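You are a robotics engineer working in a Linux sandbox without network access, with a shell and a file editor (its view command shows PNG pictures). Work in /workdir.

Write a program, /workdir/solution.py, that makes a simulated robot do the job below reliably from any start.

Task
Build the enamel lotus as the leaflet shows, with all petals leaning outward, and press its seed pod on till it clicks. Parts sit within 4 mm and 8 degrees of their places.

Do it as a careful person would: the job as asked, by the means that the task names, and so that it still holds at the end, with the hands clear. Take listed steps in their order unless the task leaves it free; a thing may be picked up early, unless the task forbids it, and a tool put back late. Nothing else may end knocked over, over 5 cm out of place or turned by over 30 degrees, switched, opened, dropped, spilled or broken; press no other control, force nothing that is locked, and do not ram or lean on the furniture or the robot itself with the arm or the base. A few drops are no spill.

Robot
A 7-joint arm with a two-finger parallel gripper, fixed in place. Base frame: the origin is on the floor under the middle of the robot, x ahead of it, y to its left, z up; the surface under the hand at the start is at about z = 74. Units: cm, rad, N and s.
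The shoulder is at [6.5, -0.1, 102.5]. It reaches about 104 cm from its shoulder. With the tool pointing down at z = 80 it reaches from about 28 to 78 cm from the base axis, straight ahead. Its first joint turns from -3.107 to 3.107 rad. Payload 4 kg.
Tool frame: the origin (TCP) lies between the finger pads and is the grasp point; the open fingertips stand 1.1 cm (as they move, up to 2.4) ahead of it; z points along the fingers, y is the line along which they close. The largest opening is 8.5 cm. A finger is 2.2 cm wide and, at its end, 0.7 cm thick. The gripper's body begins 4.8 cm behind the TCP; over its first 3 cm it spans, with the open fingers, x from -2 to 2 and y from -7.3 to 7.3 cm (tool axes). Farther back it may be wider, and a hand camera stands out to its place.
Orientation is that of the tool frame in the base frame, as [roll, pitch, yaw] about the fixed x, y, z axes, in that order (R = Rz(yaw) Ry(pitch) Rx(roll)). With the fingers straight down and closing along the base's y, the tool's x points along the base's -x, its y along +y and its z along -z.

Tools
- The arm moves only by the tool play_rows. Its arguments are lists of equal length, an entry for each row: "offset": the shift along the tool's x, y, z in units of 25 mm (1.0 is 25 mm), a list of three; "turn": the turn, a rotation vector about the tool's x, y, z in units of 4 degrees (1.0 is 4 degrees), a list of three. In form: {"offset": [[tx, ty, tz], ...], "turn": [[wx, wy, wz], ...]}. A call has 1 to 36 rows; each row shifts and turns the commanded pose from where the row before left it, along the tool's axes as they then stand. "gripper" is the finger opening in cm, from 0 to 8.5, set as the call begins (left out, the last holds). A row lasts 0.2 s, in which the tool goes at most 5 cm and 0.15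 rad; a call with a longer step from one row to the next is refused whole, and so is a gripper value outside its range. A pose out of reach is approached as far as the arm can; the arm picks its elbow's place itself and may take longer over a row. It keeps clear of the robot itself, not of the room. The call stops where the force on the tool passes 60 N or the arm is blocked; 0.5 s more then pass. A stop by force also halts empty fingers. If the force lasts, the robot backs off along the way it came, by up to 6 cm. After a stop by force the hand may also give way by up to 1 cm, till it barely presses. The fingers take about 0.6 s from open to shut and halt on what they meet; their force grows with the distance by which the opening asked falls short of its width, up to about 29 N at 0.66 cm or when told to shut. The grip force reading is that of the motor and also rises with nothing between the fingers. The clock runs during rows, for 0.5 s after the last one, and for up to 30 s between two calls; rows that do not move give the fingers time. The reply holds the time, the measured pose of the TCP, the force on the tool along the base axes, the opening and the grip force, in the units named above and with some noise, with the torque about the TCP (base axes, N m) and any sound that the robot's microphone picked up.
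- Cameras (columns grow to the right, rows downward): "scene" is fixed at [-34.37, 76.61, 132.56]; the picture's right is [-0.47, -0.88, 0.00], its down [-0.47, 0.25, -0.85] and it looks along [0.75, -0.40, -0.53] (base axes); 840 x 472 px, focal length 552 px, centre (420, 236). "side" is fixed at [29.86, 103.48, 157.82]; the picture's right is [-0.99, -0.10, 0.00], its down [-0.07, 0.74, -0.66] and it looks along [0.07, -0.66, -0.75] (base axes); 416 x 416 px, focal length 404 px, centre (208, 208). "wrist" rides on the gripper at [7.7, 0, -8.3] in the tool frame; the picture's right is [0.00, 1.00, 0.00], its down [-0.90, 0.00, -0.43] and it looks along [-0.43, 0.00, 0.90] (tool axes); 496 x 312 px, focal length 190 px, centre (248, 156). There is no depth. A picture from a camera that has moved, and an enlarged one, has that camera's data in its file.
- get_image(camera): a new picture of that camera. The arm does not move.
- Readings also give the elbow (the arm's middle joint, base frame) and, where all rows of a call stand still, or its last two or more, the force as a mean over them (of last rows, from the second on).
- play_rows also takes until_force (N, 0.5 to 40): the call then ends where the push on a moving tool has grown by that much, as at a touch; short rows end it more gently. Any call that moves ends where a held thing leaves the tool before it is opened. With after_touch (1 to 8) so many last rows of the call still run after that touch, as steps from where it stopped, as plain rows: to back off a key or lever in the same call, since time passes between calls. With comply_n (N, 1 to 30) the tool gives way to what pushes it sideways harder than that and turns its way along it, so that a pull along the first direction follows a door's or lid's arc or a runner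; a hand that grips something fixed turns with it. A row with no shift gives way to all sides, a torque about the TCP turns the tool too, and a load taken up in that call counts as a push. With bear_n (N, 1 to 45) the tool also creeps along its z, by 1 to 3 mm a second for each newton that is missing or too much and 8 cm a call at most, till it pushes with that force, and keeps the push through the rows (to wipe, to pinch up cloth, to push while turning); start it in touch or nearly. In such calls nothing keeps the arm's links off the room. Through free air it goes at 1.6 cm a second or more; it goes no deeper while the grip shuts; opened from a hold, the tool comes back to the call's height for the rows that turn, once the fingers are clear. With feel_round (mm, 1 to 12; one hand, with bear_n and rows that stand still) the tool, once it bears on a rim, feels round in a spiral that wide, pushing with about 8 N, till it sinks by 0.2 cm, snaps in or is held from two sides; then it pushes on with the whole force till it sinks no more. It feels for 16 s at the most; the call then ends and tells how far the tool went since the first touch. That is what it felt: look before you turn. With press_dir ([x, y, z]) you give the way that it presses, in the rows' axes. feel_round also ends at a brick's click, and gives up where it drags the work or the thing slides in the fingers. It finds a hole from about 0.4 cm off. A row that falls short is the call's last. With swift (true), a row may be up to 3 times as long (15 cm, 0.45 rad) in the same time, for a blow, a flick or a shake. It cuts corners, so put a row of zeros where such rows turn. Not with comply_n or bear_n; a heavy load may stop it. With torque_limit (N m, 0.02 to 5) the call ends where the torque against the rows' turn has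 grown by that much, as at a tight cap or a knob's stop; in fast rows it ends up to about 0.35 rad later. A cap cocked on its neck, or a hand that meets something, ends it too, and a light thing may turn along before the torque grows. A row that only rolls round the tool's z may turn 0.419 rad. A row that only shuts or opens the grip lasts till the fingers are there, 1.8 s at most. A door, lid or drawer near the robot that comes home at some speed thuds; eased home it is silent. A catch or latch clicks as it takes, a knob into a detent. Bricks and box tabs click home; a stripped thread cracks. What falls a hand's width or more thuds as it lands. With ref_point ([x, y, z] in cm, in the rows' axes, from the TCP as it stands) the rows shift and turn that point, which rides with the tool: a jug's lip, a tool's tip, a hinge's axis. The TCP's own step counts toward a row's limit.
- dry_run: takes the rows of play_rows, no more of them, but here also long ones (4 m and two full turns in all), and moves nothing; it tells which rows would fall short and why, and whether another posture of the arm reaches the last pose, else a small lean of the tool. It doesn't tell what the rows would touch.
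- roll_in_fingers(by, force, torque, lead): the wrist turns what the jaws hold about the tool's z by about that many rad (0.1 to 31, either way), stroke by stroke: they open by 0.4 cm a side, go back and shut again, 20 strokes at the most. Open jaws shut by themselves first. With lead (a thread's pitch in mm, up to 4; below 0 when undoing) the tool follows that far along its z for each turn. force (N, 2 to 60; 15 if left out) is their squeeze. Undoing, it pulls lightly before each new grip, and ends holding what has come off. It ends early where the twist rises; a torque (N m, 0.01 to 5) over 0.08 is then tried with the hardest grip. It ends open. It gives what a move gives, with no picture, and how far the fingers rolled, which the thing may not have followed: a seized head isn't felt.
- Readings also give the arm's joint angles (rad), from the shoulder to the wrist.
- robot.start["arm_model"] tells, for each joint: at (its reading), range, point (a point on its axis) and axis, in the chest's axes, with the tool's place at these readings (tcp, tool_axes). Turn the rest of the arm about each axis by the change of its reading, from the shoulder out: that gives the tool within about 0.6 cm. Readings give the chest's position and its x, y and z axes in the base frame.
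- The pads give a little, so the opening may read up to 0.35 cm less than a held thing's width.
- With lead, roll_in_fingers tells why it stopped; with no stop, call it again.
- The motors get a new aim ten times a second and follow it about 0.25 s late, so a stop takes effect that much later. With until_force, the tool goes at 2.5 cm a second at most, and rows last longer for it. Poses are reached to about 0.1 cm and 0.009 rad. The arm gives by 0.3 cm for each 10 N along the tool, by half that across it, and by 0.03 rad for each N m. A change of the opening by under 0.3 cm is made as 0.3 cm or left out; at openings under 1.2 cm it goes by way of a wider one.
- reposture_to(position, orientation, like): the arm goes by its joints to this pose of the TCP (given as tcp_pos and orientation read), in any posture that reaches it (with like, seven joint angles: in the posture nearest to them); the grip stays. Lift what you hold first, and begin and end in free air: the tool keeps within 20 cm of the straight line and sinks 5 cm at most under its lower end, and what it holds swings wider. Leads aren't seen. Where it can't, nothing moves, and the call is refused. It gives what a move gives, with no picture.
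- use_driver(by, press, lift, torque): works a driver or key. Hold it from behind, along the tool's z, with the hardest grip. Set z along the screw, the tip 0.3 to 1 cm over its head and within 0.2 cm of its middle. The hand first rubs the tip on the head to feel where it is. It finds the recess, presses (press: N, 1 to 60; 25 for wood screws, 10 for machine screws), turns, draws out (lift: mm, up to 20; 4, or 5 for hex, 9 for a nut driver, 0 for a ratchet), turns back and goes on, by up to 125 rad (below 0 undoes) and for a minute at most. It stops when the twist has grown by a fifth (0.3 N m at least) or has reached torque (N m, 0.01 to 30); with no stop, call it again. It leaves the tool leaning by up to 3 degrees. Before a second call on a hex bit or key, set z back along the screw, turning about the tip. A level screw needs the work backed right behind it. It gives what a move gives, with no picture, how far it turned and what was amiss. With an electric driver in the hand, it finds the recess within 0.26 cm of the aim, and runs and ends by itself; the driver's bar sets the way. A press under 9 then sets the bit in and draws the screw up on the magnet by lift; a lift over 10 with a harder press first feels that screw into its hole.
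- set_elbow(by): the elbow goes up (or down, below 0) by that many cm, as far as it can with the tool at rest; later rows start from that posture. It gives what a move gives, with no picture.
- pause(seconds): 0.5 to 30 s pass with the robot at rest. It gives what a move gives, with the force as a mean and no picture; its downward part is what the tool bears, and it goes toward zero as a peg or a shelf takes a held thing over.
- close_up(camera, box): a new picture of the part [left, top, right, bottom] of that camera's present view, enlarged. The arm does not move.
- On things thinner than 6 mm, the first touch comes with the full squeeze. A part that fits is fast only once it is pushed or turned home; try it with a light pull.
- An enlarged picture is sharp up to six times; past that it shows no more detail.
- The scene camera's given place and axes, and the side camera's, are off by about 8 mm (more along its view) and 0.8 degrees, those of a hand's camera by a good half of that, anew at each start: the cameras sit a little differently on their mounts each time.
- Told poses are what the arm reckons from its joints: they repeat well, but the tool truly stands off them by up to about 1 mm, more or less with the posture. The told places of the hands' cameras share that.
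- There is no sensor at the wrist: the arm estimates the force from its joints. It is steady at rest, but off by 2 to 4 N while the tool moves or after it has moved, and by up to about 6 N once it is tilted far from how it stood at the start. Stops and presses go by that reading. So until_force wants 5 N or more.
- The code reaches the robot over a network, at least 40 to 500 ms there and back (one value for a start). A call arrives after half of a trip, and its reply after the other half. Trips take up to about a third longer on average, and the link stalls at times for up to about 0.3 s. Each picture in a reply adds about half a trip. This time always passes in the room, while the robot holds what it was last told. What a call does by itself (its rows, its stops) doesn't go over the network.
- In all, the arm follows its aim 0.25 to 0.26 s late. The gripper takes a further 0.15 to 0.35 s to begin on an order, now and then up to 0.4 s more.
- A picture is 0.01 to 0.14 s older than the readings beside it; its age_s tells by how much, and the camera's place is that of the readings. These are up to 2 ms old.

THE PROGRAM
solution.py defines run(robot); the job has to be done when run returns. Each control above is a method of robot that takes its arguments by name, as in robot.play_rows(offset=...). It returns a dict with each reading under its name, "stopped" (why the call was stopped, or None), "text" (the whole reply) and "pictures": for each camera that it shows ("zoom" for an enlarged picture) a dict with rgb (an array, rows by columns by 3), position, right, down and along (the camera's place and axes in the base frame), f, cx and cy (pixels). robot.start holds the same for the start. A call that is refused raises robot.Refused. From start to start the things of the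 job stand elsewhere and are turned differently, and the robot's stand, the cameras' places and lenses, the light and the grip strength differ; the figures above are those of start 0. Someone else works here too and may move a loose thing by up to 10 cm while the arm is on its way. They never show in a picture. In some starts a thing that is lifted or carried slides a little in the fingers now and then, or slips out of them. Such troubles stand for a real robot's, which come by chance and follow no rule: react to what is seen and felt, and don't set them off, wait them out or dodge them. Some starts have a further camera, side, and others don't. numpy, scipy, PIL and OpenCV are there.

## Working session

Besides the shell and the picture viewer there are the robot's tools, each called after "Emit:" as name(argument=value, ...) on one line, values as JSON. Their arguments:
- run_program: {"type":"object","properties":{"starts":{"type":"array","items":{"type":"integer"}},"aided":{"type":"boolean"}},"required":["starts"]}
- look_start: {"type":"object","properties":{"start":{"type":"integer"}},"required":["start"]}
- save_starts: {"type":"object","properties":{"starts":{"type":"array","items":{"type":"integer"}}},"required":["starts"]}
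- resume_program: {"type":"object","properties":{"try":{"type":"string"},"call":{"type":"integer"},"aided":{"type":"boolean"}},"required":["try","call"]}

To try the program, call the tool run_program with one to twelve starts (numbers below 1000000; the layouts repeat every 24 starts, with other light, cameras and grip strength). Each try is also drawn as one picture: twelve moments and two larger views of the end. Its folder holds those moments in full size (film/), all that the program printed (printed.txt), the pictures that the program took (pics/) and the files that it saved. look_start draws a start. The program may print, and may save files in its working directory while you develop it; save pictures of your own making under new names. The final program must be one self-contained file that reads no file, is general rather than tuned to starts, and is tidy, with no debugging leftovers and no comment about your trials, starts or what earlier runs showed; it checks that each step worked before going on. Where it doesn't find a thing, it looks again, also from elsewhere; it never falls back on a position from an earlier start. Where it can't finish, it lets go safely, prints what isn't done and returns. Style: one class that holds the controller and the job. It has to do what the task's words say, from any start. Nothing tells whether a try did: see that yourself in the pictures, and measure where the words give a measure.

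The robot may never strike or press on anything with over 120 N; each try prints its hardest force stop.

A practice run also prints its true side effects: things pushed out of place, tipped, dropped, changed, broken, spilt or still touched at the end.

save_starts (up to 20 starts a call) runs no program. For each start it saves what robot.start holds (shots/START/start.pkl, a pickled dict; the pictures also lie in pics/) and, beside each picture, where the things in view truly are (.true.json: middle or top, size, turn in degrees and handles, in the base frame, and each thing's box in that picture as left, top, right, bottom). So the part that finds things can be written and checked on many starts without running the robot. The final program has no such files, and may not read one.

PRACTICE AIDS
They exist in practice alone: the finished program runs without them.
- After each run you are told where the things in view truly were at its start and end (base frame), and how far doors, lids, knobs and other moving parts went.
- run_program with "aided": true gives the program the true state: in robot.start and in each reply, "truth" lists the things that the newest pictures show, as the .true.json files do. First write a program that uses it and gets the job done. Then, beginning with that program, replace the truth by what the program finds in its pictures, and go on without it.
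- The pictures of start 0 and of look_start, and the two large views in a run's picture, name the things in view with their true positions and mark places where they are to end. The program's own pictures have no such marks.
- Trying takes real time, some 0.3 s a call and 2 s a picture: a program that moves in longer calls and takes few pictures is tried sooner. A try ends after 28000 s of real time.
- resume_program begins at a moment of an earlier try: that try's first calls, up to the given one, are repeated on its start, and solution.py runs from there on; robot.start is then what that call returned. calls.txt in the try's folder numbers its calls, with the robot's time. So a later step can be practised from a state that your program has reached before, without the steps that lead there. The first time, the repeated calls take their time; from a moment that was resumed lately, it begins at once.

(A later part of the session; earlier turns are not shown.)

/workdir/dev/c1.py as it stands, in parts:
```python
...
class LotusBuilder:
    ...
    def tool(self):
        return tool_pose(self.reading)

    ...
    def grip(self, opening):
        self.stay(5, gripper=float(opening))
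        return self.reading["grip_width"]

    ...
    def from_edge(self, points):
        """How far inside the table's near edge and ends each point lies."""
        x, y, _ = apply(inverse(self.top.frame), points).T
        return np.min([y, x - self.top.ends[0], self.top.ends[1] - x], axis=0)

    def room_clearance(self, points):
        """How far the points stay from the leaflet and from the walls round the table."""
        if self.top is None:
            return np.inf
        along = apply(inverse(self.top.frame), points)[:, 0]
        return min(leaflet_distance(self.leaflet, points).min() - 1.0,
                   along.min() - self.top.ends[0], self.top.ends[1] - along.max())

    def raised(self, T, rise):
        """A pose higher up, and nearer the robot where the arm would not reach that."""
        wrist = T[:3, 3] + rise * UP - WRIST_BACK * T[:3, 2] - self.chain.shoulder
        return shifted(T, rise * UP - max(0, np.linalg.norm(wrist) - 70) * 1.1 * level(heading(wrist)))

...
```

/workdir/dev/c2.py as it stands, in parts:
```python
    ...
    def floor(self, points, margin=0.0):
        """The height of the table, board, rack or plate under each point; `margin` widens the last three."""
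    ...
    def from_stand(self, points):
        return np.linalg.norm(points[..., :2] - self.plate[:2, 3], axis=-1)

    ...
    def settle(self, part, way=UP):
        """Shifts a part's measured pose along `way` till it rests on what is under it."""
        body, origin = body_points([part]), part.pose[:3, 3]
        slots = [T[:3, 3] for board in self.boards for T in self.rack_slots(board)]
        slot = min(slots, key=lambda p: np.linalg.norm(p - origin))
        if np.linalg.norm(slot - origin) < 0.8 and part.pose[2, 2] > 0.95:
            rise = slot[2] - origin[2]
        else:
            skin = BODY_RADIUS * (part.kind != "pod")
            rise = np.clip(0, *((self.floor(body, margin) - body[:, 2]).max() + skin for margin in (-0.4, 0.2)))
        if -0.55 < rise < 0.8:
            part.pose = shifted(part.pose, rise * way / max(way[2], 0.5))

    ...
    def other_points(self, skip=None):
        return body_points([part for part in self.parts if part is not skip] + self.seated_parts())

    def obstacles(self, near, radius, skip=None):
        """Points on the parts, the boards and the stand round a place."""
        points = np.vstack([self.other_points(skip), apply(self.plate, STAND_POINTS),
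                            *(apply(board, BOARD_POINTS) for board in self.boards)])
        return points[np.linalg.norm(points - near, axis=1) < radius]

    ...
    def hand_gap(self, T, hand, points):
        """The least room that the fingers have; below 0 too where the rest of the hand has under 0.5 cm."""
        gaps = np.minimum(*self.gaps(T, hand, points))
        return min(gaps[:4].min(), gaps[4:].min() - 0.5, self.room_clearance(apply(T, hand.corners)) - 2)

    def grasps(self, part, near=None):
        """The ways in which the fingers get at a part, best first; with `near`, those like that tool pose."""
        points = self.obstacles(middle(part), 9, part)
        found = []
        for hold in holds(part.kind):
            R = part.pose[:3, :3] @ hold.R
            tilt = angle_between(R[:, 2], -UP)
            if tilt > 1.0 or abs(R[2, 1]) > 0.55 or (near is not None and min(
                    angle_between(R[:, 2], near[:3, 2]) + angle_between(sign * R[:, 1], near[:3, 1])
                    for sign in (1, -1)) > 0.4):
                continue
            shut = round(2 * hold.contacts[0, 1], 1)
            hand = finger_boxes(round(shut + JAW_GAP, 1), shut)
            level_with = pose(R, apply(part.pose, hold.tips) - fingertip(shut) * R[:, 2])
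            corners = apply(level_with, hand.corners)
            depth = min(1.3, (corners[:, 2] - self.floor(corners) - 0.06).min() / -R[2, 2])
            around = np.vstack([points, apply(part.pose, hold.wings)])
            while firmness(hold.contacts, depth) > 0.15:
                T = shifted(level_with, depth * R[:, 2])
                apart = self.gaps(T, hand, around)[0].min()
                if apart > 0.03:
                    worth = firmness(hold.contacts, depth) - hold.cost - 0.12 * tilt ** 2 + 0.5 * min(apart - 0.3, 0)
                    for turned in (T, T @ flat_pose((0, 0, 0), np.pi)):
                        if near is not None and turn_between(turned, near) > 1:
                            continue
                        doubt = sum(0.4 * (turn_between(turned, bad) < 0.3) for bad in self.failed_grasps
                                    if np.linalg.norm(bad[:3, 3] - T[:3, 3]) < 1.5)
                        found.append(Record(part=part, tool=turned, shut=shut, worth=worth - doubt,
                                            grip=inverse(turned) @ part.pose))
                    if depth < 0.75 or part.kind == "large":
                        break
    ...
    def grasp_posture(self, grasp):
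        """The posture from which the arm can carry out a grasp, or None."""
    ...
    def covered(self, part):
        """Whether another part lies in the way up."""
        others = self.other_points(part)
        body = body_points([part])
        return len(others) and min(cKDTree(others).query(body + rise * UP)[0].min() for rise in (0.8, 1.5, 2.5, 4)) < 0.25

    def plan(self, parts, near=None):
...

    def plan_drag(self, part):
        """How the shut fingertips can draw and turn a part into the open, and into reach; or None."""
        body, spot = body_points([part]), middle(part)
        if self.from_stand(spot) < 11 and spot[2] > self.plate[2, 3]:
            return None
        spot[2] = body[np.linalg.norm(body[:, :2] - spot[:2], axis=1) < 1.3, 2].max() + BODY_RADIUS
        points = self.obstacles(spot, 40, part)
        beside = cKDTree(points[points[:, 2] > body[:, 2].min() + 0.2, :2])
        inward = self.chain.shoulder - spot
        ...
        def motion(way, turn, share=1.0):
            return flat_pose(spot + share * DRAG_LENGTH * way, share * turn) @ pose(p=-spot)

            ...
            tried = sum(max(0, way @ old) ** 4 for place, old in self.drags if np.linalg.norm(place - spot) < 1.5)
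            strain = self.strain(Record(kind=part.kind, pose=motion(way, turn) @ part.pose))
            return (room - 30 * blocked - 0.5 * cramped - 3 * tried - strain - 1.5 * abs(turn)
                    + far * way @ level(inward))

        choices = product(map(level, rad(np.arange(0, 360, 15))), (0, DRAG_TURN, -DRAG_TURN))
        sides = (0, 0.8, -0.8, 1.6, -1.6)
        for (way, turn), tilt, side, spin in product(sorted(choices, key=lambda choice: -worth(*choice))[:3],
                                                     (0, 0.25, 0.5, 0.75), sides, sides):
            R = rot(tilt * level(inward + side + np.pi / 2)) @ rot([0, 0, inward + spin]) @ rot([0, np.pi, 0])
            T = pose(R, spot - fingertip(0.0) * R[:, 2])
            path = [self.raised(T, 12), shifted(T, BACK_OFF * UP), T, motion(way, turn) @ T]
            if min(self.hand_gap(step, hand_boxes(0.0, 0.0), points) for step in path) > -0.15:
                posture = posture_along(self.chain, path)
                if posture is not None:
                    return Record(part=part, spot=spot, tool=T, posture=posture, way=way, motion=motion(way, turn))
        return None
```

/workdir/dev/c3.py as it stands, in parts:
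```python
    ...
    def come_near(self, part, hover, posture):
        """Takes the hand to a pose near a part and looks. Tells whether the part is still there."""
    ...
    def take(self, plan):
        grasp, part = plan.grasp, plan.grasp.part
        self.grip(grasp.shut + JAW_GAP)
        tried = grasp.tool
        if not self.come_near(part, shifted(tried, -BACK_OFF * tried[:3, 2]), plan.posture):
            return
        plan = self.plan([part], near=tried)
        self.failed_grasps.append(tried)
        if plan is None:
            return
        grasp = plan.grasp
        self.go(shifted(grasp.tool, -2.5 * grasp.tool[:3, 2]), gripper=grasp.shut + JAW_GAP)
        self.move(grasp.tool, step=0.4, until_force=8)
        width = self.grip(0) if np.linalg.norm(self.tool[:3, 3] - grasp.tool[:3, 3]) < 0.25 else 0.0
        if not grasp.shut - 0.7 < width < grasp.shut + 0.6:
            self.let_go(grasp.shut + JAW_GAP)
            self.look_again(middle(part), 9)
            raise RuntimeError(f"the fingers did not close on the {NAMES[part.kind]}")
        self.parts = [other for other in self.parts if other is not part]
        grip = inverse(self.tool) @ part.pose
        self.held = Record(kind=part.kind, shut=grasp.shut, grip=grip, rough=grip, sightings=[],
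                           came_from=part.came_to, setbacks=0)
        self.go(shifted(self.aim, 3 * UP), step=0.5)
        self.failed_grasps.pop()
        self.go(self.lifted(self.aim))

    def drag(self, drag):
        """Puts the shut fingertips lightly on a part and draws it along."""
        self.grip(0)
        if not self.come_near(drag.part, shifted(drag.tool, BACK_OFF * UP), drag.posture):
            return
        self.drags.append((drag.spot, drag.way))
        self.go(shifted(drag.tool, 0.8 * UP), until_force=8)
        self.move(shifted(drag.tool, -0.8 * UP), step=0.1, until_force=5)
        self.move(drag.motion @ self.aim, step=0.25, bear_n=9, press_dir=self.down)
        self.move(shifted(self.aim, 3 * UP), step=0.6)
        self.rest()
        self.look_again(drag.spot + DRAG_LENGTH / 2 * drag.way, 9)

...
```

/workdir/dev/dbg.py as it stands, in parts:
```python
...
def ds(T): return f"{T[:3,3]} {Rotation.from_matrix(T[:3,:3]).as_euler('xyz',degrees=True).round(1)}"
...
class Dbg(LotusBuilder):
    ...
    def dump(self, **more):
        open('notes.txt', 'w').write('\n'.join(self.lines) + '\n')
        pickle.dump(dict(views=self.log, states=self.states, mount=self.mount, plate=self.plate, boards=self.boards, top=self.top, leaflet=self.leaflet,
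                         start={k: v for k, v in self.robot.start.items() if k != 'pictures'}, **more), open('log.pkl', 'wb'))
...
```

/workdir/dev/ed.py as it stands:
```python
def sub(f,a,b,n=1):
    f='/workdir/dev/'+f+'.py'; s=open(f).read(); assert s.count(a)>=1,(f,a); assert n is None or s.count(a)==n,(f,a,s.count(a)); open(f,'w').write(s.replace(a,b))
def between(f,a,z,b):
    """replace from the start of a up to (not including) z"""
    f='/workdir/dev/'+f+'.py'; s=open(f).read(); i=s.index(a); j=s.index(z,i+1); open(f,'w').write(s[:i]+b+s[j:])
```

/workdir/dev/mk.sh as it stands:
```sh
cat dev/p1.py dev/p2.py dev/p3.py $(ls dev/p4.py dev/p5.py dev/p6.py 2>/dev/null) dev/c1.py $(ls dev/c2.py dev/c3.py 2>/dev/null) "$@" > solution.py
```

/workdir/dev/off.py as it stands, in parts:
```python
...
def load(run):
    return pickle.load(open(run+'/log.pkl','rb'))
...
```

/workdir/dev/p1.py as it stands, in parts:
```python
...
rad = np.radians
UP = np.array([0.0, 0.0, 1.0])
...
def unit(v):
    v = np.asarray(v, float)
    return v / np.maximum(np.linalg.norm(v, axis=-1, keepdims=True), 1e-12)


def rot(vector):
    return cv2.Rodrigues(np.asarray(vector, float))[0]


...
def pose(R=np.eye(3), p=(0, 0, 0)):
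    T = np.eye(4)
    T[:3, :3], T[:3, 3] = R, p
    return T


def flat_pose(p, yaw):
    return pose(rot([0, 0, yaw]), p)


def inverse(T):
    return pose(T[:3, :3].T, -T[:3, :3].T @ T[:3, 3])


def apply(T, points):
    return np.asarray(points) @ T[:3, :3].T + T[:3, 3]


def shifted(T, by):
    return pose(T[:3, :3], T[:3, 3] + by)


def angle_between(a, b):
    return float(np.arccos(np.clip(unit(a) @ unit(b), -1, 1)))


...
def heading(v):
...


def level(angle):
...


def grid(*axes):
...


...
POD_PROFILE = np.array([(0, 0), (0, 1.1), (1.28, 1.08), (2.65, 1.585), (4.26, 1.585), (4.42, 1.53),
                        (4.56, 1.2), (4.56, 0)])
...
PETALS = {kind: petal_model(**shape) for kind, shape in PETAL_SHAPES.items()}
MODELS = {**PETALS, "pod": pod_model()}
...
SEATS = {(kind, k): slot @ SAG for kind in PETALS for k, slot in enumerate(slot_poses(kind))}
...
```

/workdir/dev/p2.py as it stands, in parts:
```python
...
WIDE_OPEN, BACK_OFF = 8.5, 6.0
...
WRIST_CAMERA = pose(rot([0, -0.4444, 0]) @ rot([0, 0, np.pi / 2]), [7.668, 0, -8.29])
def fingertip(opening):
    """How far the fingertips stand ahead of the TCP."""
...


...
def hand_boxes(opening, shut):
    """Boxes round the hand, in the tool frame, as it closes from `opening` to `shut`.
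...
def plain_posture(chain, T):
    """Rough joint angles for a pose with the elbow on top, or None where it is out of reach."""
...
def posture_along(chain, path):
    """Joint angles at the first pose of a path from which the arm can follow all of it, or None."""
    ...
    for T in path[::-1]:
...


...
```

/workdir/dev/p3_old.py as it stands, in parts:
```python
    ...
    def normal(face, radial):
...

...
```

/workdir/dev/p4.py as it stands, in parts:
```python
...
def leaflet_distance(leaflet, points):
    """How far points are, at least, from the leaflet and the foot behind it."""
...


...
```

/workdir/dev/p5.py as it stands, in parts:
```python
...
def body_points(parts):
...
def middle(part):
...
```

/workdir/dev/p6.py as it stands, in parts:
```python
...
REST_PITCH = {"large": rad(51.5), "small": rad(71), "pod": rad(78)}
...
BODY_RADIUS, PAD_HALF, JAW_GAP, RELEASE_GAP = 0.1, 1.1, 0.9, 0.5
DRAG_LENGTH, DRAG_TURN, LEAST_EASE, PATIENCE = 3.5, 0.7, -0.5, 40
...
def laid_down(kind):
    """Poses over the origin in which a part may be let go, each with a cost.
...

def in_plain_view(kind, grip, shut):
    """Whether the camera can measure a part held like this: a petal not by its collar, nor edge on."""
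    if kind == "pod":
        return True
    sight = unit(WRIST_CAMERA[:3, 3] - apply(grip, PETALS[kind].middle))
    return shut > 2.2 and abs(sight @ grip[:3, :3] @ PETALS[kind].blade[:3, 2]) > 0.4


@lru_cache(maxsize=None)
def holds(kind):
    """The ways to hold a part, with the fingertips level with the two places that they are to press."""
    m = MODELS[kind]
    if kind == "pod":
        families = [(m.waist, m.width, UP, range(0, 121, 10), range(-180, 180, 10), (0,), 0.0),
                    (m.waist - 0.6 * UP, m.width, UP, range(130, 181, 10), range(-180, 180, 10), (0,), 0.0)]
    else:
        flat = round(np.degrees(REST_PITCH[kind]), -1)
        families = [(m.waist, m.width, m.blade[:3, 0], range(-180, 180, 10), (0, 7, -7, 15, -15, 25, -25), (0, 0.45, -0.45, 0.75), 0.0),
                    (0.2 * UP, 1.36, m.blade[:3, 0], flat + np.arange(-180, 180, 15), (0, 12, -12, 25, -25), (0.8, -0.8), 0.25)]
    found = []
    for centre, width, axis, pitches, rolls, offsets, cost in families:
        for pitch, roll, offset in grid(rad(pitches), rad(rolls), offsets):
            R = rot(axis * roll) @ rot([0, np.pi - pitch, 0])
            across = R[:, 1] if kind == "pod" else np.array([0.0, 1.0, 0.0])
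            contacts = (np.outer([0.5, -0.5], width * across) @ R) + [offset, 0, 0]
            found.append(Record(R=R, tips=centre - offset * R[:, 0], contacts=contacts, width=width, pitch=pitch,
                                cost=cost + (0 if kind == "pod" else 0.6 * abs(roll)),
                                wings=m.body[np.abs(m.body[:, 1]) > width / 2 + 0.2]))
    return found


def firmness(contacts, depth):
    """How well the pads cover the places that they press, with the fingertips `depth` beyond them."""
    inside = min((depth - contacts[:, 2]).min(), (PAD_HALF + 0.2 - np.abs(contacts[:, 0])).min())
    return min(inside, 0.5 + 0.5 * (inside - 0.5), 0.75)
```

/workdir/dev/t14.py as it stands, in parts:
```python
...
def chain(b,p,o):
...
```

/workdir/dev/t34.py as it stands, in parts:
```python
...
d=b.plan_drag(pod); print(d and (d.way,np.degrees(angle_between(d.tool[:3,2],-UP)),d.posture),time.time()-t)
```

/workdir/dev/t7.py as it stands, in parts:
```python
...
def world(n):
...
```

```bash
cd /workdir && export OMP_NUM_THREADS=1 && mkdir -p bak/026 && cp dev/p?.py dev/c?.py dev/dbg.py bak/026/ && python3 - <<'EOF'
exec(open('dev/ed.py').read())
between('p6','def in_plain_view','def firmness','''def in_plain_view(kind, grip, shut):
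    """Whether the camera can measure a held part: the pod not by its ends, a petal not by its collar nor edge on."""
    if kind == "pod":
        return shut < 4.0
    sight = unit(WRIST_CAMERA[:3, 3] - apply(grip, PETALS[kind].middle))
    return shut > 2.2 and abs(sight @ grip[:3, :3] @ PETALS[kind].blade[:3, 2]) > 0.4


def hold_families(kind):
    """The places to hold a part by, each as (centre, width, cost, axis of roll, twist, pitches, rolls, offsets).

    The pod is held round its body, or by its two ends; a petal across its blade, or by its collar.
    """
    m = MODELS[kind]
    if kind == "pod":
        length, spins = POD_PROFILE[-1, 0], range(-180, 180, 10)
        return [(m.waist, m.width, 0.0, UP, 0, range(0, 121, 10), spins, (0,)),
                (m.waist - 0.6 * UP, m.width, 0.0, UP, 0, range(130, 181, 10), spins, (0,)),
                (length / 2 * UP, length + 0.1, 0.3, UP, 90, (90,), spins, (0,))]
    axis, pitches = m.blade[:3, 0], round(np.degrees(REST_PITCH[kind]), -1) + np.arange(-180, 180, 15)
    return [(m.waist, m.width, 0.0, axis, 0, range(-180, 180, 10), (0, 7, -7, 15, -15, 25, -25), (0, 0.45, -0.45, 0.75)),
            (0.2 * UP, 1.36, 0.25, axis, 0, pitches, (0, 12, -12, 25, -25), (0.8, -0.8))]


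@lru_cache(maxsize=None)
def holds(kind):
    """The ways to hold a part, with the fingertips level with the two places that they are to press."""
    body, found = MODELS[kind].body, []
    for centre, width, cost, axis, twist, pitches, rolls, offsets in hold_families(kind):
        for pitch, roll, offset in grid(rad(pitches), rad(rolls), offsets):
            R = rot(axis * roll) @ rot([0, np.pi - pitch, 0]) @ rot([0, 0, rad(twist)])
            across = R[:, 1] if kind == "pod" else np.array([0.0, 1.0, 0.0])
            contacts = (np.outer([0.5, -0.5], width * across) @ R) + [offset, 0, 0]
            found.append(Record(R=R, tips=centre - offset * R[:, 0], contacts=contacts,
                                cost=cost + (0 if kind == "pod" else 0.6 * abs(roll)),
                                wings=body[np.abs(body[:, 1]) > width / 2 + 0.2]))
    return found


''')
sub('c2','if tilt > 1.0 or abs','if tilt > 1.2 or abs')
sub('c2','if -0.55 < rise < 0.8:','if abs(rise) < 0.55:')
sub('c2','(0, 0.25, 0.5, 0.75), sides, sides):','(0, 0.25, 0.5, 0.75, 0.95, 1.15), sides, sides):')
sub('c2','''            T = pose(R, spot - fingertip(0.0) * R[:, 2])
''','''            lowest = np.r_[np.clip(-4 * R[2, :2], -1, 1) * (PAD_HALF, 0.7), fingertip(0.0)]
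            T = pose(R, spot - R @ lowest)
''')
sub('c3','''        if not self.come_near(part, shifted(tried, -BACK_OFF * tried[:3, 2]), plan.posture):
            return
        plan = self.plan([part], near=tried)
        self.failed_grasps.append(tried)
''','''        there = self.come_near(part, shifted(tried, -BACK_OFF * tried[:3, 2]), plan.posture)
        plan = self.plan([part], near=tried) if there else None
        self.failed_grasps.append(tried)
''')
sub('c3','''        if not self.come_near(drag.part, shifted(drag.tool, BACK_OFF * UP), drag.posture):
            return
        self.drags.append((drag.spot, drag.way))
''','''        self.drags.append((drag.spot, drag.way))
        if not self.come_near(drag.part, shifted(drag.tool, BACK_OFF * UP), drag.posture):
            return
''')
EOF
grep -n "\.width\b\|\.pitch\b" dev/p?.py dev/c?.py dev/dbg.py | head; python3 dev/t34.py
```

```text
dev/p6.py:60:        return [(m.waist, m.width, 0.0, UP, 0, range(0, 121, 10), spins, (0,)),
dev/p6.py:61:                (m.waist - 0.6 * UP, m.width, 0.0, UP, 0, range(130, 181, 10), spins, (0,)),
dev/p6.py:64:    return [(m.waist, m.width, 0.0, axis, 0, range(-180, 180, 10), (0, 7, -7, 15, -15, 25, -25), (0, 0.45, -0.45, 0.75)),
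[('pod', array([97.34, -7.19, 75.65]), '[97.87 -4.71 75.09] [ 77.5   7.1 -13.6]')] [-69.0, 59.0] [  6.02  -0.01 102.5 ]
room 3.5537539636562485 edge 3.5537539636562485
212 0.11337733268737793
None 0.3330540657043457
(array([-0.87,  0.5 ,  0.  ]), np.float64(54.43099053742819), array([ 0.14,  1.09,  0.56,  0.97,  1.91, -0.35, -2.31])) 0.6278774738311768
```

```bash
cd /workdir && export OMP_NUM_THREADS=1 && cat dev/t7.py && awk 'length>120{print FILENAME": "FNR": "length}' dev/p?.py dev/c?.py
```

```text
exec(open('dev/off.py').read())
A=pickle.load(open('dev/parts.pkl','rb'))
def rundir(n): return f'runs/015_start{n}' if n<10 else f'runs/016_start{n}'
def world(n):
    L=load(rundir(n)); b=LotusBuilder(Record(start=L['start'])); b.top,b.leaflet,b.plate,b.boards=L['top'],L['leaflet'],L['plate'],L['boards']; b.table=b.plate[2,3]-7.8
    b.parts=A[n]
    for p in b.parts:
        p.came_to=None; p.pose=p.pose@pose(rot([0,rad(1.1)*(p.kind!='pod'),0])); b.settle(p)
    return b
if __name__=='__main__':
  for n in [int(a) for a in sys.argv[1:]] or range(20):
    if n==6 : continue
    b=world(n); o=[]; t0=time.time()
    for kind in MODELS:
        for _ in range(16):
            P=[p for p in b.parts if p.kind==kind]
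            if not P: break
            pl=b.plan(P)
            if not pl and len(b.drags)<4:
                d=next(filter(None,map(b.plan_drag,P)),None)
                if d: o.append('DRAG%s%d/%d'%(d.spot[:2].round(),np.degrees(heading(d.way)),np.degrees(angle_between(d.tool[:3,2],-UP)))); b.drags.append((d.spot,d.way)); d.part.pose=shifted(d.part.pose,DRAG_LENGTH*d.way); b.settle(d.part); continue
            if not pl: o.append('NONE'+str([middle(p).round(0) for p in P])); b.parts=[p for p in b.parts if p.kind!=kind]; break
            g=pl.grasp; p=g.part; z=(inverse(g.grip))[:3,2]
            o.append('%s%s%s%d/%.1f'%(kind[0],pl.goal.on[0].upper(),'c' if g.shut<2 else '',np.degrees(angle_between(g.tool[:3,2],-UP)),g.worth))
            if pl.goal.on=='stand': b.flower.add(pl.goal.key); b.parts=[q for q in b.parts if q is not p]
            else: p.pose=pl.goal.pose if pl.goal.on!='table' else flat_pose(middle(Record(kind=kind,pose=pl.goal.pose)),heading(pl.goal.pose[:3,1])-np.pi/2)@laid_down(kind)[0][0]; w=body_points([p]); p.pose=shifted(p.pose,-(pl.goal.on=='table')*((w[:,2]-b.floor(w)).min()-.1)*UP); p.came_to=pl.goal.on
    print(n,' '.join(o),'%.0fs'%(time.time()-t0),flush=True)
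dev/p6.py: 64: 121
dev/c2.py: 195: 122
```

```bash
cd /workdir && export OMP_NUM_THREADS=1 && python3 - <<'EOF'
exec(open('dev/ed.py').read())
sub('p6','''    axis, pitches = m.blade[:3, 0], round(np.degrees(REST_PITCH[kind]), -1) + np.arange(-180, 180, 15)
    return [(m.waist, m.width, 0.0, axis, 0, range(-180, 180, 10), (0, 7, -7, 15, -15, 25, -25), (0, 0.45, -0.45, 0.75)),
            (0.2 * UP, 1.36, 0.25, axis, 0, pitches, (0, 12, -12, 25, -25), (0.8, -0.8))]
''','''    axis, flat, rolls = m.blade[:3, 0], round(np.degrees(REST_PITCH[kind]), -1), (0, 7, -7, 15, -15, 25, -25)
    return [(m.waist, m.width, 0.0, axis, 0, range(-180, 180, 10), rolls, (0, 0.45, -0.45, 0.75)),
            (0.2 * UP, 1.36, 0.25, axis, 0, flat + np.arange(-180, 180, 15), (0, 12, -12, 25, -25), (0.8, -0.8))]
''')
sub('c2','''        others = self.other_points(part)
        body = body_points([part])
        return len(others) and min(cKDTree(others).query(body + rise * UP)[0].min() for rise in (0.8, 1.5, 2.5, 4)) < 0.25
''','''        others, body = cKDTree(self.other_points(part)), body_points([part])
        return min(others.query(body + rise * UP)[0].min() for rise in (0.8, 1.5, 2.5, 4)) < 0.25
''')
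EOF
python3 -c "
from scipy.spatial import cKDTree; import numpy as np
print(cKDTree(np.zeros((0,3))).query(np.zeros((2,3))))"
cat > dev/t36.py <<'EOF'
# random displacements of single parts: is there always a grasp or a chain of drags?
src=open('dev/t7.py').read().split("if __name__")[0]; exec(src)
rng=np.random.default_rng(int(sys.argv[1]))
for n in [int(a) for a in sys.argv[2:]]:
    if n==6: continue
    b=world(n); P0=list(b.parts); out=[]; t0=time.time()
    far=sorted(P0,key=lambda p:-np.linalg.norm(middle(p)[:2]-b.chain.shoulder[:2]))
    for trial in range(14):
        p0=far[rng.integers(0,3)] if trial<8 else P0[rng.integers(len(P0))]
        if trial%4==0: p0=[p for p in P0 if p.kind=='pod'][0]
        for _ in range(50):
            c=middle(p0)+rng.uniform(5,10)*level(rng.uniform(0,7) if trial>=8 else heading(middle(p0)-b.chain.shoulder)+rng.normal()*.9)
            p=Record(kind=p0.kind,pose=flat_pose(np.r_[c[:2],b.floor(c[None])[0]],rng.uniform(0,7))@laid_down(p0.kind)[0][0],came_to=None); p.pose=shifted(p.pose,-.05*UP)
            w=body_points([p]); b.parts=[q for q in P0 if q is not p0]+[p]
            if np.ptp(b.floor(w,.2))==0 and b.floor(w)[0]<b.table+1 and b.from_edge(w).min()>1 and cKDTree(b.obstacles(c,99,p)).query(w)[0].min()>.4 and b.room_clearance(w)>1: break
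        else: continue
        b.drags=[]; b.flower=set() if p.kind=='large' else {k for k in SEATS if k[0]=='large' or (k[0]=='small' and p.kind=='pod')}
        o=''; st=middle(p).round(0)
        for _ in range(8):
            pl=b.plan([p]); d=None if pl and pl.ease>LEAST_EASE else b.plan_drag(p)
            if d and (pl is None or sum(np.linalg.norm(s-d.spot)<5 for s,_ in b.drags)<2):
                o+='d'; b.drags.append((d.spot,d.way)); p.pose=d.motion@p.pose; w=body_points([p]); p.pose=shifted(p.pose,((b.floor(w)-w[:,2]).max()+.1*(p.kind!='pod'))*UP)
            elif pl: o+=pl.goal.on[0].upper()+('%d'%np.degrees(angle_between(pl.grasp.tool[:3,2],-UP)))*int(angle_between(pl.grasp.tool[:3,2],-UP)>.7)+'e'*int(p.kind=='pod' and pl.grasp.shut>4); break
            else: o+='NONE%s out%.0f room%.1f'%(st[:2],np.linalg.norm(middle(p)[:2]-b.chain.shoulder[:2]),b.room_clearance(body_points([p]))); break
        else: o+='ENDLESS%s'%st[:2]
        out.append(p.kind[0]+':'+o)
    print(n,' '.join(out),'%.0fs'%(time.time()-t0),flush=True)
EOF
(timeout 560 python3 dev/t36.py 1 0 1 2 3 4 5 7 8 9 > /tmp/a.txt 2>&1 &) ; timeout 560 python3 dev/t36.py 2 10 11 12 13 14 15 16 17 18 19 > /tmp/b.txt 2>&1; sleep 5; cat /tmp/a.txt /tmp/b.txt
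```

```text
(array([inf, inf]), array([0, 0]))
0 p:T l:S p:E p:ddT p:E p:T l:dS s:T48 p:E l:S s:dT s:S p:T s:T 13s
1 p:T42 p:E41 l:S p:T p:E s:dS l:S p:S68 p:T s:S l:S p:E s:NONE[61. 30.] out63 room14.2 10s
2 p:T p:E s:S l:S p:T l:T l:S l:dS p:E s:S s:T s:T p:T p:E 8s
3 p:E s:T l:S s:R p:E l:S s:T s:R p:E p:E p:E s:T p:S68 s:R 12s
4 p:E l:T s:S l:T48 p:E l:T l:S s:T p:E l:S s:S s:S p:T l:S 7s
5 p:E s:S s:S s:ddddddT p:E s:S s:T l:S p:E s:T l:S s:T p:T p:E 10s
7 p:T l:T s:ddT s:dT59 p:T l:dS s:T44 p:E p:E p:E s:R s:R p:E s:S 8s
8 p:E l:NONE[78. 53.] out89 room16.0 l:S l:T43 p:E l:S41 l:S s:dS p:E s:T l:T s:S p:E l:S 9s
9 p:T p:E p:E s:S p:E l:T l:T48 p:E p:T l:S s:T45 s:T p:E l:S 6s
10 p:T l:S l:S p:dT p:T s:S p:T s:S p:T s:T s:S s:ddS p:T p:E 10s
11 p:E l:T l:T l:T47 p:E p:T l:S p:T p:E l:S l:T47 s:S p:T s:T 8s
12 p:S68 l:T l:S l:S p:T s:dT l:dS l:S p:T p:T l:T l:S p:T l:S 8s
13 p:E s:dS l:dT43 s:dT p:E l:dT s:dS s:S p:E l:T l:T47 l:S p:E l:S 10s
14 p:E l:S l:S s:S p:S68 s:dS s:S50 s:T48 p:T s:S l:S l:S p:E s:dS 6s
15 p:E s:S s:S l:T44 p:E l:dS s:T s:dT p:E p:E l:S p:E p:E l:S 9s
16 p:E l:ddT58 s:T p:T p:E p:T s:S p:E p:T l:T46 l:S l:T p:E s:S 9s
17 p:E l:dS l:T l:T p:E l:S l:S l:S p:E s:S s:R l:S p:E l:S 8s
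18 p:T l:T l:dS l:S p:T l:S l:S l:S p:E s:S l:S l:S p:E l:T 6s
19 p:dT43 p:T43 p:S68 p:T p:S68 s:T s:R s:T p:T l:T l:T s:T p:E l:S 5s
```

```bash
cd /workdir && export OMP_NUM_THREADS=1 && python3 - <<'EOF'
exec(open('dev/ed.py').read())
sub('c2','''                    worth = firmness(hold.contacts, depth) - hold.cost - 0.12 * tilt ** 2 + 0.5 * min(apart - 0.3, 0)
''','''                    worth = (firmness(hold.contacts, depth) - hold.cost + 0.5 * min(apart - 0.3, 0)
                             - 0.12 * tilt ** 2 - 4 * max(0, tilt - 1.0))
''')
s=open('dev/t36.py').read()
s=s.replace("else: o+='NONE","else: pickle.dump((n,b.parts,b.flower,b.drags),open('/tmp/none%d.pkl'%n,'wb')); o+='NONE")
open('dev/t36.py','w').write(s)
EOF
python3 dev/t36.py 1 0 1 2 3 4 5 7 8 | grep NONE
cat > dev/t37.py <<'EOF'
src=open('dev/t7.py').read().split("if __name__")[0]; exec(src)
for f in sys.argv[1:]:
    n,parts,flower,drags=pickle.load(open(f,'rb')); b=world(n); b.parts,b.flower,b.drags=parts,flower,drags; p=parts[-1]
    print(n,p.kind,ds(p.pose),middle(p),'stand',b.plate[:3,3],b.from_stand(middle(p)),'flower',len(flower),'edge',b.from_edge(middle(p)[None]),'leaf',leaflet_distance(b.leaflet,middle(p)[None]))
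    print(' near',[(q.kind,(middle(q)-middle(p)).round(1)) for q in parts[:-1] if np.linalg.norm(middle(q)-middle(p))<9], [apply(inverse(B),middle(p)).round(1) for B in b.boards])
    G=b.grasps(p); print(' grasps',len(G),sum(b.grasp_posture(g) is not None for g in G), sum(plain_posture(b.chain,g.tool) is not None for g in G))
    print(' drag', b.plan_drag(p) is not None)
EOF
python3 dev/t37.py /tmp/none*.pkl
```

```text
1 p:T42 p:E41 l:S p:T p:E s:dS l:S p:E p:T s:S l:S p:E s:NONE[61. 30.] out63 room14.2 7s
8 p:E l:NONE[78. 53.] out89 room16.0 l:S l:T43 p:E l:S41 l:S s:dS p:E s:T l:T s:S p:E l:S 8s
1 small [61.93 26.65 74.66] [  0.   71.  106.2] [60.89 30.22 74.28] stand [50.42 27.85 81.79] 10.73436713245058 flower 5 edge [30.08] leaf [17.43]
 near [] [array([40.4,  0.7,  0.3]), array([-19.5,   1.3,   0.3])]
 grasps 88 0 80
 drag False
8 large [74.99 55.64 75.07] [ -0.   51.5 -44.5] [77.58 53.1  74.55] stand [47.19 14.12 81.84] 49.428548887452976 flower 0 edge [20.84] leaf [20.01]
 near [] [array([-9.4, 18. ,  0.5]), array([-73.7,  11.5,   0.5])]
 grasps 170 0 0
 drag False
```

```bash
cd /workdir && export OMP_NUM_THREADS=1 && cat > dev/t38.py <<'EOF'
src=open('dev/t7.py').read().split("if __name__")[0]; exec(src)
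n,parts,flower,drags=pickle.load(open('/tmp/none8.pkl','rb')); b=world(n); b.parts,b.flower,b.drags=parts,flower,drags; part=parts[-1]
body, spot = body_points([part]), middle(part)
spot[2] = body[np.linalg.norm(body[:, :2] - spot[:2], axis=1) < 1.3, 2].max() + BODY_RADIUS
points = b.obstacles(spot, 40, part); inward=heading(b.chain.shoulder-spot)
for tilt,side,spin in product((.75,.95,1.15),(0,.4,-.4,.8,-.8),(0,.8,-.8,1.6,-1.6)):
    R = rot(tilt * level(inward + side + np.pi / 2)) @ rot([0, 0, inward + spin]) @ rot([0, np.pi, 0])
    lowest = np.r_[np.clip(-4 * R[2, :2], -1, 1) * (PAD_HALF, 0.7), fingertip(0.0)]
    T = pose(R, spot - R @ lowest)
    path = [b.raised(T, 12), shifted(T, BACK_OFF * UP), T, shifted(T,3.5*level(inward))]
    q=plain_posture(b.chain,path[-1])
    if side==0: print(tilt,side,spin,np.array([b.hand_gap(s, hand_boxes(0.,0.), points) for s in path]),q,posture_along(b.chain,path), R[:,0])
EOF
python3 dev/t38.py
```

```text
0.75 0 0 [0.4 0.4 0.4 0.4] [ 0.64  1.17  0.    1.06 -0.    0.17 -0.  ] [ 0.64  1.09 -0.    0.8   0.    0.5   0.  ] [0.59 0.44 0.68]
0.75 0 0.8 [0.4 0.4 0.4 0.4] [0.64 1.17 0.   1.05 0.   0.17 0.79] [ 0.64  1.09 -0.    0.79  0.    0.51  0.79] [-0.02  0.88  0.47]
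0.75 0 -0.8 [0.4 0.4 0.4 0.4] [ 0.63  1.17  0.    1.05 -0.    0.17 -0.79] [ 0.63  1.09 -0.    0.79 -0.    0.51 -0.79] [ 0.84 -0.27  0.47]
0.75 0 1.6 [0.4 0.4 0.4 0.4] [ 0.64  1.17  0.    1.07 -0.    0.16  1.6 ] [ 0.63  1.09 -0.    0.82 -0.    0.48  1.6 ] [-0.61  0.79 -0.02]
0.75 0 -1.6 [0.4 0.4 0.4 0.4] [ 0.64  1.17  0.    1.07  0.    0.16 -1.6 ] [ 0.64  1.09 -0.    0.82  0.    0.48 -1.6 ] [ 0.58 -0.82 -0.02]
0.95 0 0 [0.4 0.4 0.4 0.4] [ 0.64  1.17  0.    1.27  0.   -0.24 -0.  ] [ 0.63  1.03 -0.    1.11  0.    0.05 -0.  ] [0.47 0.35 0.81]
0.95 0 0.8 [0.4  0.4  0.4  0.26] [ 0.64  1.17  0.    1.26 -0.01 -0.24  0.8 ] [ 0.64  1.03  0.    1.1  -0.01  0.06  0.8 ] [-0.1   0.82  0.57]
0.95 0 -0.8 [0.4 0.4 0.4 0.3] [ 0.63  1.17  0.    1.26  0.01 -0.24 -0.8 ] [ 0.63  1.03 -0.01  1.1   0.01  0.06 -0.8 ] [ 0.75 -0.33  0.57]
0.95 0 1.6 [ 0.4   0.4  -0.27 -0.27] [ 0.64  1.17  0.    1.28  0.   -0.25  1.6 ] [ 0.63  1.03 -0.01  1.12  0.01  0.04  1.6 ] [-0.61  0.79 -0.02]
0.95 0 -1.6 [ 0.4   0.4  -0.27 -0.27] [ 0.64  1.17  0.    1.28 -0.   -0.25 -1.6 ] [ 0.64  1.03 -0.    1.12  0.    0.04 -1.6 ] [ 0.58 -0.81 -0.02]
1.15 0 0 [ 0.4   0.4  -0.23 -0.69] [ 0.64  1.23  0.    1.38  0.   -0.62 -0.  ] [ 0.63  1.05 -0.    1.29  0.   -0.35 -0.  ] [0.33 0.24 0.91]
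1.15 0 0.8 [ 0.4   0.4  -1.12 -1.12] [ 0.64  1.23  0.    1.38 -0.01 -0.61  0.8 ] [ 0.64  1.05  0.    1.29 -0.01 -0.35  0.81] [-0.2   0.75  0.64]
1.15 0 -0.8 [ 0.4   0.4  -0.75 -1.12] [ 0.63  1.23  0.    1.38  0.01 -0.61 -0.8 ] [ 0.63  1.05 -0.    1.29  0.01 -0.35 -0.81] [ 0.66 -0.41  0.64]
1.15 0 1.6 [ 0.4   0.4  -2.42 -2.42] [ 0.64  1.24  0.    1.38  0.   -0.63  1.6 ] [ 0.63  1.06 -0.    1.3   0.01 -0.36  1.6 ] [-0.61  0.8  -0.03]
1.15 0 -1.6 [ 0.4   0.4  -2.42 -2.42] [ 0.64  1.24  0.    1.38 -0.   -0.63 -1.6 ] [ 0.64  1.06 -0.    1.3   0.   -0.36 -1.6 ] [ 0.59 -0.81 -0.03]
```

```bash
cd /workdir && export OMP_NUM_THREADS=1 && python3 - <<'EOF'
exec(open('dev/ed.py').read())
s=open('dev/c2.py').read(); i=s.index('    def plan_drag')
s=s[:i]+'''    def touches(self, spot, points):
        """Paths that bring the shut fingertips down on a spot, the most upright first, each with its posture."""
        inward, sides = heading(self.chain.shoulder - spot), (0, 0.8, -0.8, 1.6, -1.6, 2.4, -2.4, np.pi)
        found = []
        for (tilt, side), spin in product([(0, 0), *product((0.25, 0.5, 0.75, 0.95, 1.15), sides)], sides[:5]):
            R = rot(tilt * level(inward + side + np.pi / 2)) @ rot([0, 0, inward + spin]) @ rot([0, np.pi, 0])
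            lowest = np.r_[np.clip(-4 * R[2, :2], -1, 1) * (PAD_HALF, 0.7), fingertip(0.0)]
            T = pose(R, spot - R @ lowest)
            hover = shifted(T, BACK_OFF * unit(UP + np.tan(min(tilt, 0.6)) * level(inward + side)))
            path = [self.raised(hover, 7), hover, shifted(T, 0.8 * UP), T]
            if self.fingertips_pass(path, points) and (posture := posture_along(self.chain, path)) is not None:
                found.append((path, posture))
        return found

    def fingertips_pass(self, path, points):
        return all(self.hand_gap(T, hand_boxes(0.0, 0.0), points) > -0.15 for T in path[::-1])

    def plan_drag(self, part):
        """How the shut fingertips can draw and turn a part into the open, and into reach; or None."""
        body, spot = body_points([part]), middle(part)
        if self.from_stand(spot) < 11 and spot[2] > self.plate[2, 3]:
            return None
        spot[2] = body[np.linalg.norm(body[:, :2] - spot[:2], axis=1) < 1.3, 2].max() + BODY_RADIUS
        points = self.obstacles(spot, 40, part)
        beside = cKDTree(points[points[:, 2] > body[:, 2].min() + 0.2, :2])
        inward = (self.chain.shoulder - spot) * [1, 1, 0]
        homeward = unit(inward) * np.clip(np.linalg.norm(inward) - 60, -10, 15) / 7

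        def motion(way, turn, share=1.0):
            return flat_pose(spot + share * DRAG_LENGTH * way, share * turn) @ pose(p=-spot)

        def worth(way, turn):
            steps = [apply(motion(way, turn, share), body) for share in (0.2, 0.5, 1.0)]
            room = sum(min(beside.query(step[:, :2])[0].min(), 2.5) for step in steps)
            blocked = sum(np.mean(self.floor(step) > step[:, 2] + 0.1) for step in steps)
            cramped = (max(0, 12 - self.room_clearance(steps[-1])) + max(0, 8 - self.from_edge(steps[-1]).min())
                       + 2 * max(0, 17 - self.from_stand(spot + DRAG_LENGTH * way)))
            tried = sum(max(0, way @ old) ** 4 for place, old in self.drags if np.linalg.norm(place - spot) < 1.5)
            strain = self.strain(Record(kind=part.kind, pose=motion(way, turn) @ part.pose))
            return room - 30 * blocked - 0.5 * cramped - 3 * tried - strain - 1.5 * abs(turn) + homeward @ way

        choices = product(map(level, rad(np.arange(0, 360, 15))), (0, DRAG_TURN, -DRAG_TURN))
        choices = sorted(choices, key=lambda choice: -worth(*choice))[:36]
        for (way, turn), (path, posture) in product(choices, self.touches(spot, points)):
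            end = motion(way, turn) @ path[-1]
            if (self.fingertips_pass([end, shifted(end, 3 * UP), self.raised(end, 12)], points)
                    and posture_along(self.chain, [*path, end]) is not None):
                return Record(part=part, spot=spot, hover=path[1], tool=path[-1], posture=posture, way=way,
                              motion=motion(way, turn))
        return None
'''
open('dev/c2.py','w').write(s)
sub('c3','self.come_near(drag.part, shifted(drag.tool, BACK_OFF * UP), drag.posture)','self.come_near(drag.part, drag.hover, drag.posture)')
EOF
python3 dev/t37.py /tmp/none*.pkl; python3 dev/t34.py
cat > dev/t39.py <<'EOF'
# parts fallen beside the stand: is there always a grasp or a chain of drags?
src=open('dev/t7.py').read().split("if __name__")[0]; exec(src)
rng=np.random.default_rng(int(sys.argv[1]))
for n in [int(a) for a in sys.argv[2:]]:
    if n==6: continue
    b=world(n); P0=list(b.parts); out=[]; t0=time.time()
    for trial in range(10):
        kind=('large','small','pod')[trial%3]
        b.flower={k for k in SEATS if (k[0]=='large' and (kind!='large' or k[1]<3)) or (k[0]=='small' and (kind=='pod' or (kind=='small' and k[1]<3)))}
        for _ in range(50):
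            r=rng.uniform(7.5,14); a=rng.uniform(-np.pi,np.pi); c=b.plate[:3,3]+r*level(heading(b.plate[:3,3])+a)
            p=Record(kind=kind,pose=flat_pose(np.r_[c[:2],b.table-.05],rng.uniform(0,7))@laid_down(kind)[0][0],came_to=None)
            w=body_points([p]); b.parts=[p]
            if b.from_stand(w).min()>6.05 and b.floor(w).max()==b.table and b.from_edge(w).min()>1: break
        else: continue
        b.drags=[]; o=''
        for _ in range(8):
            pl=b.plan([p]); d=None if pl and pl.ease>LEAST_EASE else b.plan_drag(p)
            if d and (pl is None or sum(np.linalg.norm(s-d.spot)<5 for s,_ in b.drags)<2):
                o+='d%d'%np.degrees(angle_between(d.tool[:3,2],-UP)); b.drags.append((d.spot,d.way)); p.pose=d.motion@p.pose; w=body_points([p]); p.pose=shifted(p.pose,((b.floor(w)-w[:,2]).max()+.1*(p.kind!='pod'))*UP)
            elif pl: o+=pl.goal.on[0].upper(); break
            else: o+='NONE(r%.0f a%.0f out%.0f)'%(r,np.degrees(a),np.linalg.norm(middle(p)[:2]-b.chain.shoulder[:2])); pickle.dump((n,b.parts,b.flower,b.drags),open('/tmp/st%d_%d.pkl'%(n,trial),'wb')); break
        else: o+='ENDLESS'
        out.append(p.kind[0]+':'+o)
    print(n,' '.join(out),'%.0fs'%(time.time()-t0),flush=True)
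EOF
(timeout 500 python3 dev/t39.py 1 0 1 2 3 4 5 7 8 9 > /tmp/a.txt 2>&1 &) ; timeout 500 python3 dev/t39.py 2 10 11 12 13 14 15 16 17 18 19 > /tmp/b.txt 2>&1; sleep 5; cat /tmp/a.txt /tmp/b.txt
```

```text
1 small [61.93 26.65 74.66] [  0.   71.  106.2] [60.89 30.22 74.28] stand [50.42 27.85 81.79] 10.73436713245058 flower 5 edge [30.08] leaf [17.43]
 near [] [array([40.4,  0.7,  0.3]), array([-19.5,   1.3,   0.3])]
 grasps 88 0 80
 drag True
8 large [74.99 55.64 75.07] [ -0.   51.5 -44.5] [77.58 53.1  74.55] stand [47.19 14.12 81.84] 49.428548887452976 flower 0 edge [20.84] leaf [20.01]
 near [] [array([-9.4, 18. ,  0.5]), array([-73.7,  11.5,   0.5])]
 grasps 170 0 0
 drag True
[('pod', array([97.34, -7.19, 75.65]), '[97.87 -4.71 75.09] [ 77.5   7.1 -13.6]')] [-69.0, 59.0] [  6.02  -0.01 102.5 ]
room 3.5537539636562485 edge 3.5537539636562485
212 0.07434844970703125
None 0.21240997314453125
(array([-0.87,  0.5 ,  0.  ]), np.float64(54.43099053742819), array([-0.08,  0.97, -0.  ,  1.14,  0.  ,  0.08,  0.  ])) 0.42969584465026855
0 l:T s:T p:T l:T s:d42d14R p:E l:S s:R p:d14E l:S 9s
1 l:S s:d42d14d0R p:E l:T s:R p:T l:T s:T p:d42T l:R 9s
2 l:R s:T p:d28T l:T s:T p:T l:d28S s:R p:T l:S 7s
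3 l:S s:d28d14T p:E l:T s:d65d54R p:d28E l:T s:d14R p:T l:T 11s
4 l:d28d14d14S s:T p:T l:T s:T p:NONE(r9 a4 out56) l:S s:R p:T l:T 8s
5 l:S s:d54R p:E l:S s:R p:E l:S s:R p:E l:T 7s
7 l:d28d14S s:R p:T l:T s:R p:T l:T s:d54T p:E l:S 8s
8 l:S s:d42T p:d42T l:T s:T p:E l:S s:d28T p:d28E l:S 10s
9 l:S s:T p:T l:d14S s:T p:d42T l:T s:d42d28d28d14T p:d42T l:R 12s
10 l:d28S s:d14T p:E l:S s:T p:E l:S s:d28d14R p:E l:T 9s
11 l:S s:NONE(r13 a-1 out69) p:NONE(r10 a8 out66) l:T s:d54T p:E l:NONE(r12 a1 out68) s:NONE(r12 a27 out68) p:T l:NONE(r12 a20 out68) 7s
12 l:T s:T p:T l:S s:d42T p:E l:S s:T p:d54d0E l:S 7s
13 l:d42S s:T p:d28E l:S s:d14d14d14T p:E l:S s:R p:d28T l:d54T 11s
14 l:T s:d42T p:T l:S s:d28T p:E l:S s:T p:d54E l:T 8s
15 l:S s:R p:d42T l:S s:R p:d54T l:d28T s:d65T p:E l:S 8s
16 l:T s:d42d14T p:E l:S s:d28d14R p:d28T l:d14R s:d28d14R p:T l:d28S 13s
17 l:T s:T p:d54E l:T s:R p:T l:R s:T p:E l:S 8s
18 l:d0R s:T p:T l:S s:T p:T l:d0S s:d0R p:d54S l:S 10s
19 l:T s:R p:T l:T s:d54d28R p:E l:S s:d28R p:T l:d14d0S 10s
```

```bash
cd /workdir && export OMP_NUM_THREADS=1 && python3 - <<'EOF'
exec(open('dev/ed.py').read())
sub('c2','''        inward, sides = heading(self.chain.shoulder - spot), (0, 0.8, -0.8, 1.6, -1.6, 2.4, -2.4, np.pi)
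        found = []
        for (tilt, side), spin in product([(0, 0), *product((0.25, 0.5, 0.75, 0.95, 1.15), sides)], sides[:5]):
''','''        inward, sides = heading(self.chain.shoulder - spot), sorted(rad(np.arange(-180, 180, 20)), key=abs)
        leans, found = [(0, 0), *product((0.25, 0.5, 0.75, 0.95, 1.15), sides)], []
        for (tilt, side), spin in product(leans, (0, 0.8, -0.8, 1.6, -1.6)):
''')
EOF
python3 dev/t37.py /tmp/st*.pkl | grep -v near
```

```text
11 small [50.45 56.43 74.69] [  0.   71.  -82.3] [50.95 52.74 74.32] stand [41.9  43.56 81.83] 12.890814817742779 flower 8 edge [38.89] leaf [3.67]
 grasps 88 0 40
 drag False
11 pod [47.42 48.91 75.1 ] [ 0.  78.  86.7] [47.56 51.45 75.65] stand [41.9  43.56 81.83] 9.703664935220516 flower 10 edge [35.58] leaf [7.11]
 grasps 156 0 68
 drag False
11 large [46.2  51.08 75.06] [ 0.  51.5 15.9] [49.69 52.07 74.54] stand [41.9  43.56 81.83] 11.531770654493153 flower 3 edge [37.52] leaf [5.08]
 grasps 120 0 68
 drag False
11 small [46.96 58.83 74.69] [  -0.    71.  -112.4] [45.54 55.39 74.32] stand [41.9  43.56 81.83] 12.377577863361294 flower 8 edge [36.95] leaf [6.16]
 grasps 88 0 42
 drag True
11 large [43.32 53.45 75.06] [-0.  51.5 16.8] [46.79 54.5  74.54] stand [41.9  43.56 81.83] 11.978676391465696 flower 3 edge [37.2] leaf [5.77]
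 grasps 142 0 88
 drag True
4 pod [59.94  5.79 75.13] [-0.  78.  57.8] [61.29  7.94 75.67] stand [52.93  6.38 81.85] 8.503298611558128 flower 10 edge [31.36] leaf [18.06]
 grasps 100 0 66
 drag False
```

```bash
cd /workdir && export OMP_NUM_THREADS=1
timeout 500 python3 dev/t7.py 0 3 5 7 11 13 16 19; sh dev/mk.sh dev/dbg.py; python3 -c "import ast;ast.parse(open('solution.py').read())"; df -h /workdir | tail -1; du -sh runs
```

```text
0 lS14/0.7 lTc3/0.2 lS1/0.7 lTc33/0.0 lS1/0.7 lTc30/-0.1 lS1/0.7 lTc9/-0.1 lS21/0.6 sS8/0.7 sS2/0.7 sT10/0.4 sR0/0.6 sS0/0.5 sTc43/0.0 sR0/0.6 sS0/0.5 sTc19/-0.1 sR0/0.6 sS0/0.5 pE13/0.7 pS0/0.5 30s
3 lS9/0.7 lS9/0.7 lS5/0.5 lS7/0.4 lTc22/0.2 lR18/0.6 lS0/0.8 sS6/0.2 sT2/0.7 sR14/0.2 sS0/0.8 sTc34/0.2 sR0/0.5 sS0/0.5 sT0/0.6 sR0/0.6 sS0/0.5 DRAG[79. 16.]-14/14 sT17/0.4 sT0/0.6 sR0/0.6 sS0/0.5 pE31/0.7 pS0/0.5 38s
5 lS2/0.7 lS5/0.5 lS13/0.6 lS13/0.2 lR2/0.2 lS0/0.8 sS19/0.1 sR27/0.4 sS0/0.8 sR4/0.2 sS0/0.5 sTc2/0.2 sR0/0.6 sS0/0.5 sTc29/0.0 sR0/0.6 sS0/0.5 pE14/0.7 pS0/0.5 30s
7 lS9/0.5 lS5/0.4 lR11/0.1 lS0/0.8 lTc3/0.2 lS1/0.7 lTc18/0.1 lS21/0.6 sS22/0.5 sS18/0.2 sR3/0.3 sS0/0.5 sTc32/-0.0 sR0/0.6 sS0/0.5 DRAG[60.  1.]-105/0 sR2/0.5 sS0/0.5 pT3/0.7 pE27/0.7 pS0/0.5 31s
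11 lS4/0.6 lS14/0.5 lS5/0.6 lS21/0.5 lTc46/0.2 lS31/0.6 sR2/0.1 sS0/0.8 sTc9/0.2 sS50/0.1 sTc18/-0.2 sR0/0.6 sS0/0.5 DRAG[73.  8.]-59/0 sTc17/-0.1 sR0/0.6 sS0/0.5 DRAG[57.  7.]-90/0 sR4/0.5 sS0/0.5 pE20/0.7 pS0/0.5 30s
13 lS2/0.6 lS15/0.5 lS22/0.3 lTc7/-0.0 lS1/0.7 lTc32/-0.2 lR1/0.7 lS0/0.8 sR3/0.5 sS0/0.8 sR2/0.1 sS0/0.8 sTc15/0.1 sR0/0.6 sS0/0.5 sT9/0.1 sR0/0.6 sS0/0.5 sT5/0.3 sR0/0.6 sS0/0.5 pE31/0.7 pS0/0.5 32s
16 lS36/0.6 lS22/0.5 lS2/0.3 lTc5/0.2 lS1/0.7 lTc22/-0.2 lS21/0.6 sS13/0.4 sT1/0.7 sS21/0.4 sT7/0.6 sR0/0.6 sS0/0.5 sTc2/0.2 sR0/0.6 sS0/0.5 DRAG[71. 31.]29/14 sTc9/-0.2 sR0/0.6 sS0/0.5 pE29/0.7 pS0/0.5 34s
19 lS7/0.7 lS3/0.6 lS33/0.5 lS36/0.5 lTc3/0.2 lS21/0.6 sS11/0.2 sS4/0.0 sT21/0.5 sT15/0.3 sT17/0.1 sR0/0.6 sS0/0.5 sT0/0.6 sT0/0.6 sR0/0.6 sS0/0.5 sT0/0.6 sR0/0.6 sS0/0.5 pT37/0.7 pE20/0.6 pS0/0.5 38s
/dev/vda        252G   11G   71G  13% /
8.2G	runs
```

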